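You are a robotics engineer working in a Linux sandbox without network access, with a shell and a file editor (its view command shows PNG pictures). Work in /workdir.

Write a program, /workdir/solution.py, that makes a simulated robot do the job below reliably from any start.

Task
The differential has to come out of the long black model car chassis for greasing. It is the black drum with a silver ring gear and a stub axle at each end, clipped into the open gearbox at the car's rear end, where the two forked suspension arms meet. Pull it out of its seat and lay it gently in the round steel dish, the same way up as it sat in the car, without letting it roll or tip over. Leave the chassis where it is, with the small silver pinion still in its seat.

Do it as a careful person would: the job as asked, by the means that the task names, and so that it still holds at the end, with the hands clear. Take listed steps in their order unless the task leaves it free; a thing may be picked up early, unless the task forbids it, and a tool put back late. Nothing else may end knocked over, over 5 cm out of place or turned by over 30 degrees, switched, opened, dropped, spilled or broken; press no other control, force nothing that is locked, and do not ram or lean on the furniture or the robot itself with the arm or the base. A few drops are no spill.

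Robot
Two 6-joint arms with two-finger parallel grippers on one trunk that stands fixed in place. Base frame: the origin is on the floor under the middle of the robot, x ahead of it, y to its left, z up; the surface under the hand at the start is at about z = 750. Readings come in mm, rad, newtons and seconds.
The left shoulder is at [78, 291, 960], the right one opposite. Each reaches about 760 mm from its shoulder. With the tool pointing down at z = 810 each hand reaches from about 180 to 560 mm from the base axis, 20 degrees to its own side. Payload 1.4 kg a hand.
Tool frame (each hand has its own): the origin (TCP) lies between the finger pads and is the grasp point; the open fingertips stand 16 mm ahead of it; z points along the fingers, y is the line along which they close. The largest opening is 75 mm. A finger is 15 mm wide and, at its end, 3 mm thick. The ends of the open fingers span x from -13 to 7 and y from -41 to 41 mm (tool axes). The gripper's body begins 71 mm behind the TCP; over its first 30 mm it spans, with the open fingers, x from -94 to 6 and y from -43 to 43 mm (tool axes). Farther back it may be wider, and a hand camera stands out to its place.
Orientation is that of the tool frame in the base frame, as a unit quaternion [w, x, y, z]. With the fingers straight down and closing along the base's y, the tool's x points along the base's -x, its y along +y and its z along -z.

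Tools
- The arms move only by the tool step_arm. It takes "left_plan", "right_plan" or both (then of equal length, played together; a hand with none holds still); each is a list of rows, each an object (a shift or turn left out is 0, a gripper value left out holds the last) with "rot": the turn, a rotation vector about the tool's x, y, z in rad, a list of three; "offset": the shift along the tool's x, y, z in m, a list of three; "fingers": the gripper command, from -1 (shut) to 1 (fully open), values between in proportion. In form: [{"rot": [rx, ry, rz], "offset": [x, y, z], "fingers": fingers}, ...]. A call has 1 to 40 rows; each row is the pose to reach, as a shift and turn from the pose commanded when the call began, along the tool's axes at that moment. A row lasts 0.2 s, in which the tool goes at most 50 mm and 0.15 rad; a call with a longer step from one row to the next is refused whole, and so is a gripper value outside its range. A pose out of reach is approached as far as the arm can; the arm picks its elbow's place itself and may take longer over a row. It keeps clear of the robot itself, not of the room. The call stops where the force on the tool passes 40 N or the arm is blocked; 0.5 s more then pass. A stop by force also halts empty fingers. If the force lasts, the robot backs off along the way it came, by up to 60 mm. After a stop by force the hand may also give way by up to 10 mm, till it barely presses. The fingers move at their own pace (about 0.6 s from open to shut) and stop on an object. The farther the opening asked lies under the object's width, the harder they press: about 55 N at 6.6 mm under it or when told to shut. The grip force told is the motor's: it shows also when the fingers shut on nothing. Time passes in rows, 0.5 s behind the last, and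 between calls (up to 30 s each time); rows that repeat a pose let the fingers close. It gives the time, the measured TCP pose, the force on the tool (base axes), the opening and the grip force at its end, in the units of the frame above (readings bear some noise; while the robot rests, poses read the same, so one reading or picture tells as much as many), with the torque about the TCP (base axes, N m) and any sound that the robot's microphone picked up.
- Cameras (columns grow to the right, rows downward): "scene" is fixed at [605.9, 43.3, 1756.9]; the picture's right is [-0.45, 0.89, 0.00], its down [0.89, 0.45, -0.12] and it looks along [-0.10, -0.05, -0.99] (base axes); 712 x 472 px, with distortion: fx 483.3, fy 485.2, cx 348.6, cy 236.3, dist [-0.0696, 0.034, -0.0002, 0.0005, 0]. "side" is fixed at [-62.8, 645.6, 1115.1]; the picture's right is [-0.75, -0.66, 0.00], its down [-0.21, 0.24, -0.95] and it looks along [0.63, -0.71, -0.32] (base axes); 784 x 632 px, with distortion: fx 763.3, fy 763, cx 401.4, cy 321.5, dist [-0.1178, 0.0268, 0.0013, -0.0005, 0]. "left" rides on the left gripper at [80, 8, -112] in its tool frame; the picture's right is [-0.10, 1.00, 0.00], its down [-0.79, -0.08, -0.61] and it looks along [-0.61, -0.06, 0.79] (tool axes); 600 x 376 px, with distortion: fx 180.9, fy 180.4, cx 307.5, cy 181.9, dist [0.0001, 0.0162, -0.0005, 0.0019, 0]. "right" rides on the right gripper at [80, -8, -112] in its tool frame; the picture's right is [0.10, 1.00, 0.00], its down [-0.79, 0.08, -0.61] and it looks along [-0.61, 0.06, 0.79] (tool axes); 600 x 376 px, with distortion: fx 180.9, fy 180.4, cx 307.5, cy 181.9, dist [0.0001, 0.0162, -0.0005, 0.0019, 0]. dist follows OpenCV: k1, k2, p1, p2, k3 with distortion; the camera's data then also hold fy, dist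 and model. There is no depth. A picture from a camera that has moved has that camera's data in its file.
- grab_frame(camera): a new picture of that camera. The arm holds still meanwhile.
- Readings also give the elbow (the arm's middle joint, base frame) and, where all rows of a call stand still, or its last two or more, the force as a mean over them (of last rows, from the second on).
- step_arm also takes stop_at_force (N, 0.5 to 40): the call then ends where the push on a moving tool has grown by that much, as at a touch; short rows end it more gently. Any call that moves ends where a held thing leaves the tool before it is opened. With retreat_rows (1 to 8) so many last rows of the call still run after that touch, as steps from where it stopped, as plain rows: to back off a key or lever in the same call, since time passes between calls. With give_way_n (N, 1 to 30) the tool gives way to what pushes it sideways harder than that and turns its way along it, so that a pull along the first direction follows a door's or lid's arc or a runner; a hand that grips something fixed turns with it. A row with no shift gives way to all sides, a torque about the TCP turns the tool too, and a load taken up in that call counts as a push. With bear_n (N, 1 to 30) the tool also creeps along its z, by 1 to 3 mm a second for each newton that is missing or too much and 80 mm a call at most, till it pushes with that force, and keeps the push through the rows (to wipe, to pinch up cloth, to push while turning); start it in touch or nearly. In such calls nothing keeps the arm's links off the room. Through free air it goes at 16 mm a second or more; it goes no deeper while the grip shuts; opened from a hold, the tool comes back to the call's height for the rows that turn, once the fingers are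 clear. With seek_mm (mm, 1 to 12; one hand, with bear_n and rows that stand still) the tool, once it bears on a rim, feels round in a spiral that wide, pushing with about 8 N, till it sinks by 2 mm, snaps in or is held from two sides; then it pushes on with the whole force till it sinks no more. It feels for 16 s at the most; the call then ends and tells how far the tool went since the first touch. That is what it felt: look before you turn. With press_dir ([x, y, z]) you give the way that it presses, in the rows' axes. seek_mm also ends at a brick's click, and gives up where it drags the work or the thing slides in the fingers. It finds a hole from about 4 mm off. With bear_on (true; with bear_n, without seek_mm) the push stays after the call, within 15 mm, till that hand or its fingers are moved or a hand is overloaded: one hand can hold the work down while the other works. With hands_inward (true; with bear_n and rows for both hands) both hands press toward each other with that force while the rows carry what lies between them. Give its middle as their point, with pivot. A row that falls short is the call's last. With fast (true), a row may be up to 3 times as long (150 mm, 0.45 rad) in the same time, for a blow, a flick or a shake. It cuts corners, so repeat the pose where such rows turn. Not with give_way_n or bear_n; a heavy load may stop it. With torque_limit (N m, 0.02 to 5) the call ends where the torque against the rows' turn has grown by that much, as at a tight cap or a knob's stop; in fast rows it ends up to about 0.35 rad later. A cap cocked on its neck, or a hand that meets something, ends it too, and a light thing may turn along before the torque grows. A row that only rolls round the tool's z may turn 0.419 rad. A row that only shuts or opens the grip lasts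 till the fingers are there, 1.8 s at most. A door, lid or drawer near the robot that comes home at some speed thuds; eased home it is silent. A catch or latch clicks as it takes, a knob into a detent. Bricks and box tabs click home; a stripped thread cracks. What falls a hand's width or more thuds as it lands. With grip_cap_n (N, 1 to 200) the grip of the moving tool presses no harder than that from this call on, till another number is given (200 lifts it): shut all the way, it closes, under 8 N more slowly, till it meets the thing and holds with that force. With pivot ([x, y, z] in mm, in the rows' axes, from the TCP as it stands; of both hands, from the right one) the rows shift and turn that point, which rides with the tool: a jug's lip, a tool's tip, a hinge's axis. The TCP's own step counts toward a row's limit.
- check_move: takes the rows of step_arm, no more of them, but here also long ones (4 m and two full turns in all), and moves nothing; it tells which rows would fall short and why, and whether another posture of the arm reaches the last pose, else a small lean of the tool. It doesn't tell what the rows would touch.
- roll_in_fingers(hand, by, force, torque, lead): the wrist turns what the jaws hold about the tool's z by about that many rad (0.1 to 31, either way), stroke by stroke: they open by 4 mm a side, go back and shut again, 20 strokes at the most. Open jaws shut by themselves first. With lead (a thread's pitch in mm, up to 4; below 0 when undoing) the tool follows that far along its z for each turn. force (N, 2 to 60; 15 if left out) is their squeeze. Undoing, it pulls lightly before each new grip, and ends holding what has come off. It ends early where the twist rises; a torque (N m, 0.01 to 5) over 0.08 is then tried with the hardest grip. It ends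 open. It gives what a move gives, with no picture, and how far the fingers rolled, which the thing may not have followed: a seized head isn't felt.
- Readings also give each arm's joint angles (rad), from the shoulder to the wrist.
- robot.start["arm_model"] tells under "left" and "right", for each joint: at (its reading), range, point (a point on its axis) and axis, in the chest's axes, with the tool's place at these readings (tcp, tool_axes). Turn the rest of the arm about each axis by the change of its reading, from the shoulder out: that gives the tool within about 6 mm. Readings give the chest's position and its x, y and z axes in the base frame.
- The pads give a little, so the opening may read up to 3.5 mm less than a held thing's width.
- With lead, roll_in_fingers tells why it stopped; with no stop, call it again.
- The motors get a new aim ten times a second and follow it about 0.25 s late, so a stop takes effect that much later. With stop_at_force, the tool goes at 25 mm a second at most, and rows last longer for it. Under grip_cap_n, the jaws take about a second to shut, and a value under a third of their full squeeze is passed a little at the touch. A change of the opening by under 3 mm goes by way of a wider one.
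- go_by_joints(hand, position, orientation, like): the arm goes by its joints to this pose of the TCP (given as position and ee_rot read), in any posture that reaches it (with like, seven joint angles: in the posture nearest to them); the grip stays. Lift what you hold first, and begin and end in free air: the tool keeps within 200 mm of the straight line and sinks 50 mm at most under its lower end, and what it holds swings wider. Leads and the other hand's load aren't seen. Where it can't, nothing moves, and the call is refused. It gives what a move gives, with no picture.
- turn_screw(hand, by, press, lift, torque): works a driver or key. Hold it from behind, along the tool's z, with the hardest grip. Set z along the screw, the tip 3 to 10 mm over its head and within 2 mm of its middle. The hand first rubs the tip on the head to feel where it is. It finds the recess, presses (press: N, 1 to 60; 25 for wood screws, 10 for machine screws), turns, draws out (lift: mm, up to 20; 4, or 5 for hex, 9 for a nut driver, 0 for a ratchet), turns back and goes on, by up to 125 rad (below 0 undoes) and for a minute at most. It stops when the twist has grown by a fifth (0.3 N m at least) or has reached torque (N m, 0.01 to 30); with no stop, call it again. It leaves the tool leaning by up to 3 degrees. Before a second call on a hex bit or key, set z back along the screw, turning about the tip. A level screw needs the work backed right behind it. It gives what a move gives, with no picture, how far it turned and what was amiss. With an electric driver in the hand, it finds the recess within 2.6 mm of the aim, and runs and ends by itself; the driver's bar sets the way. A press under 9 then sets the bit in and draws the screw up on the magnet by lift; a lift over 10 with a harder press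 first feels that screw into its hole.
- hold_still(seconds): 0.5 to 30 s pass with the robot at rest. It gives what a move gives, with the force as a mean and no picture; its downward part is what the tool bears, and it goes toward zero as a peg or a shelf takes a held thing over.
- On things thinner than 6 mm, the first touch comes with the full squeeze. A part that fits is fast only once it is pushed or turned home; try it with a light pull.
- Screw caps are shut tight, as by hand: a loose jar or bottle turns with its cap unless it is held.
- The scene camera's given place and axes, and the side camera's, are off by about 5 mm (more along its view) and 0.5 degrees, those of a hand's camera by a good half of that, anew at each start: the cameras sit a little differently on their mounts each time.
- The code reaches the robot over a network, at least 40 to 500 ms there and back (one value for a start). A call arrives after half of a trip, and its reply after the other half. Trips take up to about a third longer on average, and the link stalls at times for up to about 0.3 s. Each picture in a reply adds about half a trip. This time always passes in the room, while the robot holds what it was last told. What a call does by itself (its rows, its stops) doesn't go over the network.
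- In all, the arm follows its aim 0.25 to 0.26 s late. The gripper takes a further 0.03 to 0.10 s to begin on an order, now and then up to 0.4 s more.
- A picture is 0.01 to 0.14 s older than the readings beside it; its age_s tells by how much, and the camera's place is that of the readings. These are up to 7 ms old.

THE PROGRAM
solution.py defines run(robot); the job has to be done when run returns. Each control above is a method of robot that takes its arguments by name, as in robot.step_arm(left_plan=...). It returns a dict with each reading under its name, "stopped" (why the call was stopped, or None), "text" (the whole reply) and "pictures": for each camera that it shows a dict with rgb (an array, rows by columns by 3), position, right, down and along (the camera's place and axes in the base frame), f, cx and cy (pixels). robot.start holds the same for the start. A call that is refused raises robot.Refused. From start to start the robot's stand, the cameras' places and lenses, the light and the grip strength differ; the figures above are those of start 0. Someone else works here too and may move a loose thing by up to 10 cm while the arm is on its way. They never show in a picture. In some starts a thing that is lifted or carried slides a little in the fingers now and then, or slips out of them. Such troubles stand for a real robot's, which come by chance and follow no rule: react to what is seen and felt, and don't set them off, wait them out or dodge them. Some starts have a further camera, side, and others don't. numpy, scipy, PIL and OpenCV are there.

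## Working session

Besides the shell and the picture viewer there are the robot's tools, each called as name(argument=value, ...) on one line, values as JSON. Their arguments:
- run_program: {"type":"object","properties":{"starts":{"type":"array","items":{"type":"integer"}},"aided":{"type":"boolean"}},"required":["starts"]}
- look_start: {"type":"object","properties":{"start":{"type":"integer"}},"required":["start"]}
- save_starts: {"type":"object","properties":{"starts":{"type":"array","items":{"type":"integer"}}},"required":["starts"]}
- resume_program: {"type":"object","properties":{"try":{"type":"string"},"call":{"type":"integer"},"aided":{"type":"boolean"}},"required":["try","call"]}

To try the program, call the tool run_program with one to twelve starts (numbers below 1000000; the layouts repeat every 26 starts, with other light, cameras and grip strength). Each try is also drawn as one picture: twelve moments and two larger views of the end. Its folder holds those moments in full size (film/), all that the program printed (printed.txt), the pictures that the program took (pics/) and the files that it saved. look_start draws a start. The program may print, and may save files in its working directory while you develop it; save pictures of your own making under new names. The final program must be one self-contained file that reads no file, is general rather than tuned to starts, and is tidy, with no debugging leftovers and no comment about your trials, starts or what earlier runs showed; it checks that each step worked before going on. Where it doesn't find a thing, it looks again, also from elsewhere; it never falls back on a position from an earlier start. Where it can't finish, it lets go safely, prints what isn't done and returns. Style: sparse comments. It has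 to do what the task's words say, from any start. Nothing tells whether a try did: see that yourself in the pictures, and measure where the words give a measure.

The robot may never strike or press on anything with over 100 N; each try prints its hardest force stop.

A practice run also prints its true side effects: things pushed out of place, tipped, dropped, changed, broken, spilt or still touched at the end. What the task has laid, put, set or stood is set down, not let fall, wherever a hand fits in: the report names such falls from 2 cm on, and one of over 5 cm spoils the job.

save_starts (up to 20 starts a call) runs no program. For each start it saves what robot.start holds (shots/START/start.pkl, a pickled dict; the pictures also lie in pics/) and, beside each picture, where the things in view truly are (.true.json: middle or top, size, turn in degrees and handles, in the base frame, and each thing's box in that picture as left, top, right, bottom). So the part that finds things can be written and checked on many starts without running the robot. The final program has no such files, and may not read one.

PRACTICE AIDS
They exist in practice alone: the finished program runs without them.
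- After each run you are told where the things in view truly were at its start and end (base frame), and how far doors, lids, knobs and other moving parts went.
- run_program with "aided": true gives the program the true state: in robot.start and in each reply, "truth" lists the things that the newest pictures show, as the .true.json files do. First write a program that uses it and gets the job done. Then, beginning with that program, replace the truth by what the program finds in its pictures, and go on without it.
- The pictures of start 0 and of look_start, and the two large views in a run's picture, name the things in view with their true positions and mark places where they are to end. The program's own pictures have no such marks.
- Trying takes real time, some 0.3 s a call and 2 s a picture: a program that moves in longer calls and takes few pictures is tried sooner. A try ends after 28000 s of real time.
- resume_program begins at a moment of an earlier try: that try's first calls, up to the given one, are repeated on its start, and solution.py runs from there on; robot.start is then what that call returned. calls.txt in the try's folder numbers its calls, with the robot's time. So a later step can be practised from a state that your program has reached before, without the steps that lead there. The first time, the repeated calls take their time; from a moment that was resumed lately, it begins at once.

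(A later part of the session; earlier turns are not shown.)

run_program(starts=[260,263,266,269])

```text
start 260: the program ran to its end; ended at 99 s after 71 calls; force stops 0; side effects: none; picture: runs/066_start260/film.png
truly, at the start (base frame, mm): model car chassis middle [642.0, 70.0, 766.0], turned -90.0 degrees; steel parts dish middle [330.0, 250.0, 760.0], turned -90.0 degrees; steel washer middle [348.0, 272.0, 755.0], turned -90.0 degrees; steel washer middle [327.0, 276.0, 755.0], turned -50.0 degrees; left suspension arm middle [453.0, 117.0, 777.0], turned to -0.0 degrees (shut 0.0, open 22.0); right suspension arm middle [452.0, 21.0, 779.0], turned to -0.0 degrees (shut 0.0, open 22.0); crown gear middle [456.0, 75.0, 782.0], turned to -0.0 degrees (shut 0.0, open 360.0); differential middle [456.0, 72.0, 782.0], turned -90.0 degrees; pinion shaft middle [481.0, 71.0, 782.0], turned to -0.0 degrees (shut 0.0, open 360.0); pinion in its bearings middle [482.0, 71.0, 782.0], turned -90.0 degrees; small screwdriver middle [536.0, 414.0, 758.0], turned 7.0 degrees; 2 mm black hex key middle [600.0, 175.0, 751.0], turned -102.0 degrees; 3 mm silver hex key middle [512.0, 459.0, 751.0], turned -10.0 degrees; white cap middle [610.0, 361.0, 758.0], turned 39.0 degrees; thread lock tube middle [629.0, 338.0, 756.0], turned 39.0 degrees; drive shaft middle [528.0, -290.0, 753.0], turned -94.0 degrees
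truly, at the end (base frame, mm): model car chassis middle [642.0, 69.0, 766.0], turned -90.0 degrees; steel parts dish middle [330.0, 250.0, 760.0], turned -90.0 degrees; steel washer middle [327.0, 276.0, 755.0], turned -50.0 degrees; crown gear middle [334.0, 252.0, 769.0], turned to 2.6 degrees (shut 0.0, open 360.0); differential middle [334.0, 249.0, 768.0], turned -90.0 degrees; steel washer middle [348.0, 272.0, 755.0], turned -90.0 degrees; small screwdriver middle [536.0, 414.0, 758.0], turned 7.0 degrees; 3 mm silver hex key middle [512.0, 459.0, 751.0], turned -10.0 degrees; hub carrier middle [468.0, -364.0, 766.0], turned -70.0 degrees; left suspension arm middle [452.0, 116.0, 777.0], turned to -0.0 degrees (shut 0.0, open 22.0); drive shaft middle [528.0, -290.0, 753.0], turned -94.0 degrees; right suspension arm middle [452.0, 20.0, 779.0], turned to -0.0 degrees (shut 0.0, open 22.0); hub carrier middle [467.0, -412.0, 766.0], turned -120.0 degrees; drive shaft middle [550.0, -290.0, 753.0], turned -84.0 degrees; pinion shaft middle [481.0, 70.0, 782.0], turned to 0.2 degrees (shut 0.0, open 360.0); pinion in its bearings middle [482.0, 70.0, 782.0], turned -90.0 degrees
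truly, parts that move: left suspension arm turns from 0 (shut) to 22 (open) degrees: -0 at the start, -0 to -0 on the way, -0 at the end; right suspension arm turns from 0 (shut) to 22 (open) degrees: -0 at the start, -0 to -0 on the way, -0 at the end; crown gear turns from 0 (shut) to 360 (open) degrees: -0 at the start, -0 to 2.6 on the way, 2.6 at the end; pinion shaft turns from 0 (shut) to 360 (open) degrees: -0 at the start, -0 to 0.5 on the way, 0.2 at the end
The differential lies in the dish.

start 263: the program ran to its end; ended at 98 s after 72 calls; force stops 0; side effects: none; picture: runs/066_start263/film.png
truly, at the start (base frame, mm): model car chassis middle [642.0, 70.0, 766.0], turned -90.0 degrees; steel parts dish middle [330.0, 250.0, 760.0], turned -90.0 degrees; right suspension arm middle [452.0, 21.0, 779.0], turned to -0.0 degrees (shut 0.0, open 22.0); steel washer middle [327.0, 276.0, 755.0], turned -50.0 degrees; steel washer middle [348.0, 272.0, 755.0], turned -90.0 degrees; differential middle [456.0, 72.0, 782.0], turned -90.0 degrees; crown gear middle [456.0, 75.0, 782.0], turned to -0.0 degrees (shut 0.0, open 360.0); left suspension arm middle [453.0, 117.0, 777.0], turned to -0.0 degrees (shut 0.0, open 22.0); pinion shaft middle [481.0, 71.0, 782.0], turned to -0.0 degrees (shut 0.0, open 360.0); pinion in its bearings middle [482.0, 71.0, 782.0], turned -90.0 degrees; small screwdriver middle [536.0, 414.0, 758.0], turned 7.0 degrees; drive shaft middle [528.0, -290.0, 753.0], turned -94.0 degrees; 2 mm black hex key middle [600.0, 175.0, 751.0], turned -102.0 degrees; hub carrier middle [468.0, -364.0, 766.0], turned -70.0 degrees; drive shaft middle [550.0, -290.0, 753.0], turned -84.0 degrees; 3 mm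 silver hex key middle [512.0, 459.0, 751.0], turned -10.0 degrees
truly, at the end (base frame, mm): model car chassis middle [642.0, 70.0, 766.0], turned -90.0 degrees; steel parts dish middle [330.0, 250.0, 760.0], turned -90.0 degrees; steel washer middle [327.0, 276.0, 755.0], turned -50.0 degrees; crown gear middle [333.0, 253.0, 769.0], turned to -0.0 degrees (shut 0.0, open 360.0); differential middle [333.0, 250.0, 768.0], turned -90.0 degrees; steel washer middle [348.0, 272.0, 755.0], turned -90.0 degrees; small screwdriver middle [536.0, 414.0, 758.0], turned 7.0 degrees; 3 mm silver hex key middle [512.0, 459.0, 751.0], turned -10.0 degrees; left suspension arm middle [452.0, 117.0, 777.0], turned to -0.0 degrees (shut 0.0, open 22.0); hub carrier middle [468.0, -364.0, 766.0], turned -70.0 degrees; drive shaft middle [528.0, -290.0, 753.0], turned -94.0 degrees; right suspension arm middle [451.0, 22.0, 779.0], turned to -0.0 degrees (shut 0.0, open 22.0); hub carrier middle [467.0, -412.0, 766.0], turned -120.0 degrees; drive shaft middle [550.0, -290.0, 753.0], turned -84.0 degrees; pinion shaft middle [481.0, 71.0, 782.0], turned to 5.1 degrees (shut 0.0, open 360.0); pinion in its bearings middle [482.0, 71.0, 782.0], turned -90.0 degrees
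truly, parts that move: right suspension arm turns from 0 (shut) to 22 (open) degrees: -0 at the start, -0 to -0 on the way, -0 at the end; crown gear turns from 0 (shut) to 360 (open) degrees: -0 at the start, -0.5 to -0 on the way, -0 at the end; left suspension arm turns from 0 (shut) to 22 (open) degrees: -0 at the start, -0 to -0 on the way, -0 at the end; pinion shaft turns from 0 (shut) to 360 (open) degrees: -0 at the start, -0.2 to 5.1 on the way, 5.1 at the end
The differential lies in the dish.

start 266: the program ran to its end; ended at 102 s after 77 calls; force stops 0; side effects: none; picture: runs/066_start266/film.png
truly, at the start (base frame, mm): model car chassis middle [642.0, 70.0, 766.0], turned -90.0 degrees; steel parts dish middle [330.0, 250.0, 760.0], turned -90.0 degrees; steel washer middle [348.0, 272.0, 755.0], turned -90.0 degrees; steel washer middle [327.0, 276.0, 755.0], turned -50.0 degrees; left suspension arm middle [453.0, 117.0, 777.0], turned to -0.0 degrees (shut 0.0, open 22.0); crown gear middle [456.0, 75.0, 782.0], turned to -0.0 degrees (shut 0.0, open 360.0); differential middle [456.0, 72.0, 782.0], turned -90.0 degrees; pinion shaft middle [481.0, 71.0, 782.0], turned to -0.0 degrees (shut 0.0, open 360.0); pinion in its bearings middle [482.0, 71.0, 782.0], turned -90.0 degrees; right suspension arm middle [452.0, 21.0, 779.0], turned to -0.0 degrees (shut 0.0, open 22.0); small screwdriver middle [536.0, 414.0, 758.0], turned 7.0 degrees; 2 mm black hex key middle [600.0, 175.0, 751.0], turned -102.0 degrees; 3 mm silver hex key middle [512.0, 459.0, 751.0], turned -10.0 degrees; drive shaft middle [528.0, -290.0, 753.0], turned -94.0 degrees; white cap middle [610.0, 361.0, 758.0], turned 39.0 degrees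; wheel nut middle [465.0, -365.0, 780.0], turned -70.0 degrees
truly, at the end (base frame, mm): model car chassis middle [642.0, 69.0, 766.0], turned -90.0 degrees; steel parts dish middle [330.0, 250.0, 760.0], turned -90.0 degrees; steel washer middle [327.0, 276.0, 755.0], turned -50.0 degrees; crown gear middle [335.0, 253.0, 769.0], turned to 3.6 degrees (shut 0.0, open 360.0); differential middle [335.0, 250.0, 768.0], turned -89.0 degrees; steel washer middle [348.0, 272.0, 755.0], turned -90.0 degrees; small screwdriver middle [536.0, 414.0, 758.0], turned 7.0 degrees; wheel nut middle [465.0, -365.0, 780.0], turned -70.0 degrees; 3 mm silver hex key middle [512.0, 459.0, 751.0], turned -10.0 degrees; left suspension arm middle [452.0, 116.0, 777.0], turned to -0.0 degrees (shut 0.0, open 22.0); hub carrier middle [468.0, -364.0, 766.0], turned -70.0 degrees; right suspension arm middle [451.0, 21.0, 779.0], turned to -0.0 degrees (shut 0.0, open 22.0); drive shaft middle [528.0, -290.0, 753.0], turned -94.0 degrees; wheel nut middle [465.0, -410.0, 780.0], turned -120.0 degrees; hub carrier middle [467.0, -412.0, 766.0], turned -120.0 degrees; drive shaft middle [550.0, -290.0, 753.0], turned -84.0 degrees
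truly, parts that move: left suspension arm turns from 0 (shut) to 22 (open) degrees: -0 at the start, -0 to -0 on the way, -0 at the end; crown gear turns from 0 (shut) to 360 (open) degrees: -0 at the start, -0 to 3.6 on the way, 3.6 at the end; pinion shaft turns from 0 (shut) to 360 (open) degrees: -0 at the start, -0.1 to 0.1 on the way, 0 at the end; right suspension arm turns from 0 (shut) to 22 (open) degrees: -0 at the start, -0 to -0 on the way, -0 at the end
The differential lies in the dish.

start 269: the program ran to its end; ended at 677 s after 516 calls; force stops 0; side effects: none; picture: runs/066_start269/film.png
truly, at the start (base frame, mm): model car chassis middle [642.0, 70.0, 766.0], turned -90.0 degrees; steel parts dish middle [330.0, 250.0, 760.0], turned -90.0 degrees; right suspension arm middle [452.0, 22.0, 779.0], turned to -0.0 degrees (shut 0.0, open 22.0); differential middle [456.0, 72.0, 782.0], turned -90.0 degrees; crown gear middle [456.0, 75.0, 782.0], turned to -0.0 degrees (shut 0.0, open 360.0); steel washer middle [327.0, 276.0, 755.0], turned -50.0 degrees; steel washer middle [348.0, 272.0, 755.0], turned -90.0 degrees; pinion shaft middle [481.0, 71.0, 782.0], turned to -0.0 degrees (shut 0.0, open 360.0); pinion in its bearings middle [482.0, 71.0, 782.0], turned -90.0 degrees; left suspension arm middle [453.0, 117.0, 777.0], turned to -0.0 degrees (shut 0.0, open 22.0); drive shaft middle [528.0, -290.0, 753.0], turned -94.0 degrees; wheel nut middle [465.0, -365.0, 780.0], turned -70.0 degrees; drive shaft middle [550.0, -290.0, 753.0], turned -84.0 degrees; hub carrier middle [468.0, -364.0, 766.0], turned -70.0 degrees; 2 mm black hex key middle [600.0, 175.0, 751.0], turned -102.0 degrees; small screwdriver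 middle [535.0, 414.0, 758.0], turned 7.0 degrees
truly, at the end (base frame, mm): model car chassis middle [641.0, 69.0, 766.0], turned -90.0 degrees; steel parts dish middle [330.0, 250.0, 760.0], turned -90.0 degrees; steel washer middle [327.0, 276.0, 755.0], turned -50.0 degrees; crown gear middle [342.0, 249.0, 769.0], turned to -1.2 degrees (shut 0.0, open 360.0); differential middle [341.0, 247.0, 768.0], turned -122.0 degrees; steel washer middle [348.0, 272.0, 755.0], turned -90.0 degrees; small screwdriver middle [535.0, 414.0, 758.0], turned 7.0 degrees; 3 mm silver hex key middle [512.0, 459.0, 751.0], turned -10.0 degrees; left suspension arm middle [452.0, 116.0, 777.0], turned to -0.0 degrees (shut 0.0, open 22.0); hub carrier middle [468.0, -364.0, 766.0], turned -70.0 degrees; right suspension arm middle [451.0, 20.0, 779.0], turned to -0.0 degrees (shut 0.0, open 22.0); drive shaft middle [528.0, -290.0, 753.0], turned -94.0 degrees; hub carrier middle [467.0, -411.0, 766.0], turned -120.0 degrees; drive shaft middle [550.0, -290.0, 753.0], turned -84.0 degrees; pinion shaft middle [480.0, 70.0, 782.0], turned to 11.5 degrees (shut 0.0, open 360.0); pinion in its bearings middle [481.0, 70.0, 782.0], turned -90.0 degrees
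truly, parts that move: right suspension arm turns from 0 (shut) to 22 (open) degrees: -0 at the start, -0 to -0 on the way, -0 at the end; crown gear turns from 0 (shut) to 360 (open) degrees: -0 at the start, -3.8 to 3.6 on the way, -1.2 at the end; pinion shaft turns from 0 (shut) to 360 (open) degrees: -0 at the start, -0 to 12.5 on the way, 11.5 at the end; left suspension arm turns from 0 (shut) to 22 (open) degrees: -0 at the start, -0 to -0 on the way, -0 at the end; parts scale tare button slides from 0 (shut) to 2 (open) mm: -0 at the start, -0 to -0 on the way, -0 at the end
Trying again, as the left arm stopped in row 4 (left hand): the held thing left the tool.
Trying again, as the differential has rolled away.
Trying again, as the left arm stopped in row 8 (left hand): the held thing left the tool.
The differential lies in the dish.
Not sure: the differential fell or rolled on the way, and may lie half a turn off.
```

View /workdir/runs/065_start252/film.png

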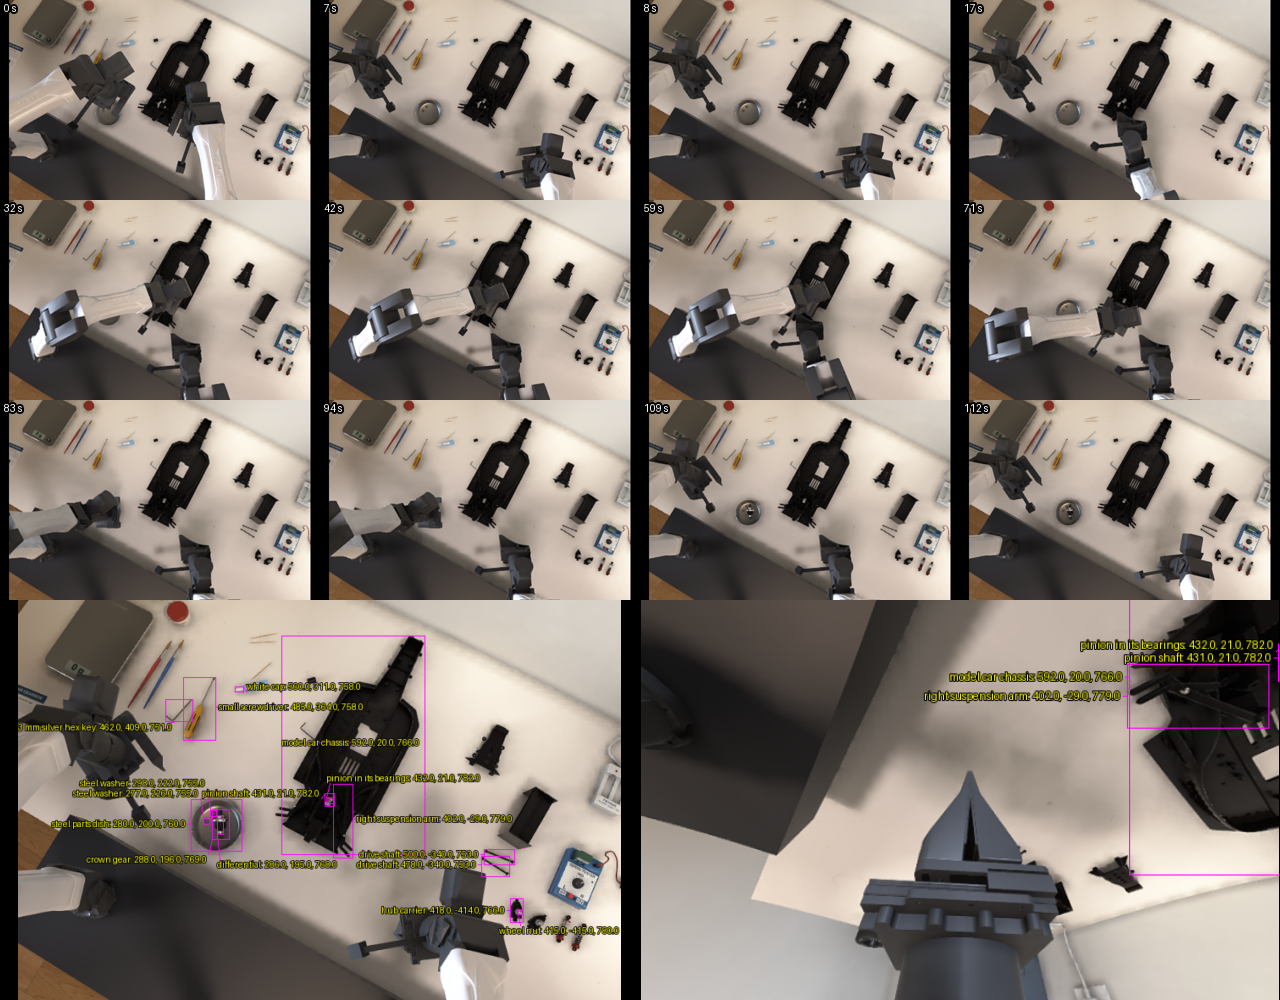

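```bash
cd /workdir; tail -1 runs/066_start269/calls.txt; cat > solution.py <<'EOF'
import numpy as np


def run(robot):
    truth = robot.grab_frame(camera='scene')['truth']
    print([t for t in truth if t['name'] == 'differential'])
    g = [t for t in truth if t['name'] == 'crown gear'][0]
    y = -np.array(g['axis']) / np.linalg.norm(g['axis'])
    z = np.subtract(g['handles'][0], g['pivot'])
    z = z - y * (z @ y)
    x = np.cross(y, (0, 0, 1))
    x /= np.linalg.norm(x)
    print('roll of the gear', np.degrees(np.arctan2(z @ x, z @ np.cross(x, y))))
EOF
```

```text
516 676.5 s grab_frame
```

View /workdir/runs/066_start269/film.png

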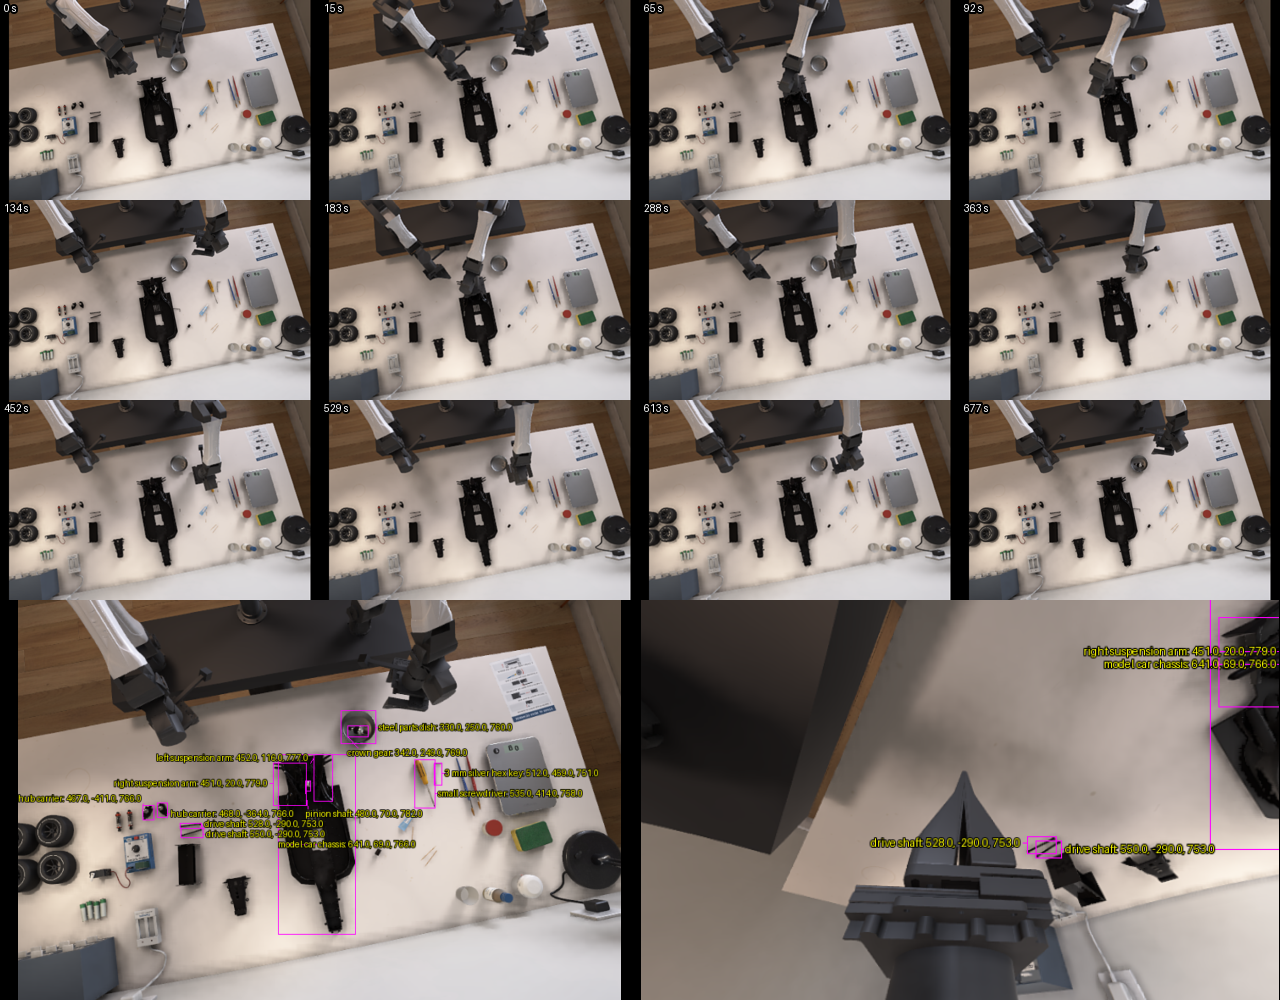

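resume_program(try="066_start269", call=516, aided=true)

```text
start 269: the program ran to its end; ended at 677 s after 1 calls; force stops 0; side effects: none; picture: runs/067_start269/film.png
truly, at the start (base frame, mm): model car chassis middle [642.0, 70.0, 766.0], turned -90.0 degrees; steel parts dish middle [330.0, 250.0, 760.0], turned -90.0 degrees; right suspension arm middle [452.0, 22.0, 779.0], turned to -0.0 degrees (shut 0.0, open 22.0); differential middle [456.0, 72.0, 782.0], turned -90.0 degrees; crown gear middle [456.0, 75.0, 782.0], turned to -0.0 degrees (shut 0.0, open 360.0); steel washer middle [327.0, 276.0, 755.0], turned -50.0 degrees; steel washer middle [348.0, 272.0, 755.0], turned -90.0 degrees; pinion shaft middle [481.0, 71.0, 782.0], turned to -0.0 degrees (shut 0.0, open 360.0); pinion in its bearings middle [482.0, 71.0, 782.0], turned -90.0 degrees; left suspension arm middle [453.0, 117.0, 777.0], turned to -0.0 degrees (shut 0.0, open 22.0); drive shaft middle [528.0, -290.0, 753.0], turned -94.0 degrees; wheel nut middle [465.0, -365.0, 780.0], turned -70.0 degrees; drive shaft middle [550.0, -290.0, 753.0], turned -84.0 degrees; hub carrier middle [468.0, -364.0, 766.0], turned -70.0 degrees; 2 mm black hex key middle [600.0, 175.0, 751.0], turned -102.0 degrees; small screwdriver middle [535.0, 414.0, 758.0], turned 7.0 degrees
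truly, at the end (base frame, mm): model car chassis middle [641.0, 69.0, 766.0], turned -90.0 degrees; steel parts dish middle [330.0, 250.0, 760.0], turned -90.0 degrees; steel washer middle [327.0, 276.0, 755.0], turned -50.0 degrees; crown gear middle [342.0, 249.0, 769.0], turned to -1.2 degrees (shut 0.0, open 360.0); differential middle [341.0, 247.0, 768.0], turned -122.0 degrees; steel washer middle [348.0, 272.0, 755.0], turned -90.0 degrees; small screwdriver middle [535.0, 414.0, 758.0], turned 7.0 degrees; 3 mm silver hex key middle [512.0, 459.0, 751.0], turned -10.0 degrees; left suspension arm middle [452.0, 116.0, 777.0], turned to -0.0 degrees (shut 0.0, open 22.0); hub carrier middle [468.0, -364.0, 766.0], turned -70.0 degrees; right suspension arm middle [451.0, 20.0, 779.0], turned to -0.0 degrees (shut 0.0, open 22.0); drive shaft middle [528.0, -290.0, 753.0], turned -94.0 degrees; hub carrier middle [467.0, -411.0, 766.0], turned -120.0 degrees; drive shaft middle [550.0, -290.0, 753.0], turned -84.0 degrees; pinion shaft middle [480.0, 70.0, 782.0], turned to 11.5 degrees (shut 0.0, open 360.0); pinion in its bearings middle [481.0, 70.0, 782.0], turned -90.0 degrees
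truly, parts that move: right suspension arm turns from 0 (shut) to 22 (open) degrees: -0 at the start, -0 to -0 on the way, -0 at the end; crown gear turns from 0 (shut) to 360 (open) degrees: -0 at the start, -3.8 to 3.6 on the way, -1.2 at the end; pinion shaft turns from 0 (shut) to 360 (open) degrees: -0 at the start, -0 to 12.5 on the way, 11.5 at the end; left suspension arm turns from 0 (shut) to 22 (open) degrees: -0 at the start, -0 to -0 on the way, -0 at the end
[{'name': 'differential', 'centre': [341.0, 247.0, 768.0], 'size': [36.0, 12.0, 12.0], 'yaw': -122.0, 'tilt': 17, 'foot_top_z': [757.0, 779.0]}]
roll of the gear -0.6241173960105698
```

```bash
cd /workdir; cp dev/final_3.py solution.py; md5sum solution.py runs/066_start269/solution.py runs/065_start244/solution.py; python3 /tmp/chk.py; grep -nE "open\(|pickle|truth|DBG|note\(|imread|json" solution.py; grep -n "#" solution.py | cut -c1-150
```

```text
451dc3c586933eaa7cd41a424786246a  solution.py
451dc3c586933eaa7cd41a424786246a  runs/066_start269/solution.py
451dc3c586933eaa7cd41a424786246a  runs/065_start244/solution.py
once ['run']
undefined set()
1176 lines; long: []
[]
18:ALONG_AXLE, ACROSS_AXLE = (58.7, 63.7), (7.3, 36)  # the openings of a good grip
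20:SLOT_ANGLE = -55  # of the slot in the stub beside the gear, round the axle from straight up
21:SLOT_LIT = 0.35  # the share of the table's light from which the slot counts as seen
22:PINION = (24, 0)  # where it gleams in the gearbox
24:JOINT_STIFFNESS = 1000 * np.array([80, 80, 80, 80, 10, 10, 10])  # N mm / rad
26:# The differential's parts as they look: from and to along the axle (the gear at +y), radius, shade.
31:# The car's shape, from the middle of the seated differential: x to the nose, y left, z up.
35:# The tops of the suspension arms, the block and the gearbox: start, end, 0.
38:# Edges that stand out against the table: start, end, radius of the rod (or 0).
55:# The outlines of the left hand's fingers in the tool's frame, y from each finger's inner face.
211:    x = np.zeros(7)  # turn, shift and the picture's edge bias
304:        # Edge directions as doubled angles, so that either sign of contrast counts.
618:# Tool poses in the frame of the differential: the left hand grips the axle's ends, the right one
619:# presses its shut fingers on the block behind the gearbox.
624:# The pull leans forward, as the soft wrist drifts back; more so when no clip guides the bearings.
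626:# Where a loose differential can be taken across its axle: place along it, opening, reach below it, merit.
629:DISH_LEANS, TABLE_LEANS = (4, 36), (-20, 36)  # how far the hand may lean back as it puts the differential down
630:# In the dish it lies on its ring gear and the far stub axle, so it is put down partly tilted and tips the rest.
632:# Lying so, it rolls like a cone: by about this many degrees for each that its axle swings.
634:SLIP_LAG = 28  # how far the hand moves on before a slip stops it
647:        self.troubles = 0  # since the differential was last picked up
648:        self.misses = 0  # grips tried on it where it lies
650:        self.touch = None  # the right hand's aim at its first touch, while it presses on the car
651:        self.held = None  # the left tool in the differential's frame, while that is carried
652:        self.loose = None  # the differential's last known frame, once it has been pulled at
653:        self.perch = np.eye(4)  # its unrolled frame from the seat's, while it is on the car
655:        self.tumbled = False  # if so, its way up rests on reckoning: it looks alike half a turn on
945:        if fallen:  # a fall also swings it without rolling, so the path of its gear counts too
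1006:        run_in = perch[0, 3] - (inv(seat) @ self.loose)[0, 3]  # it rolls as it runs down into its seat
```

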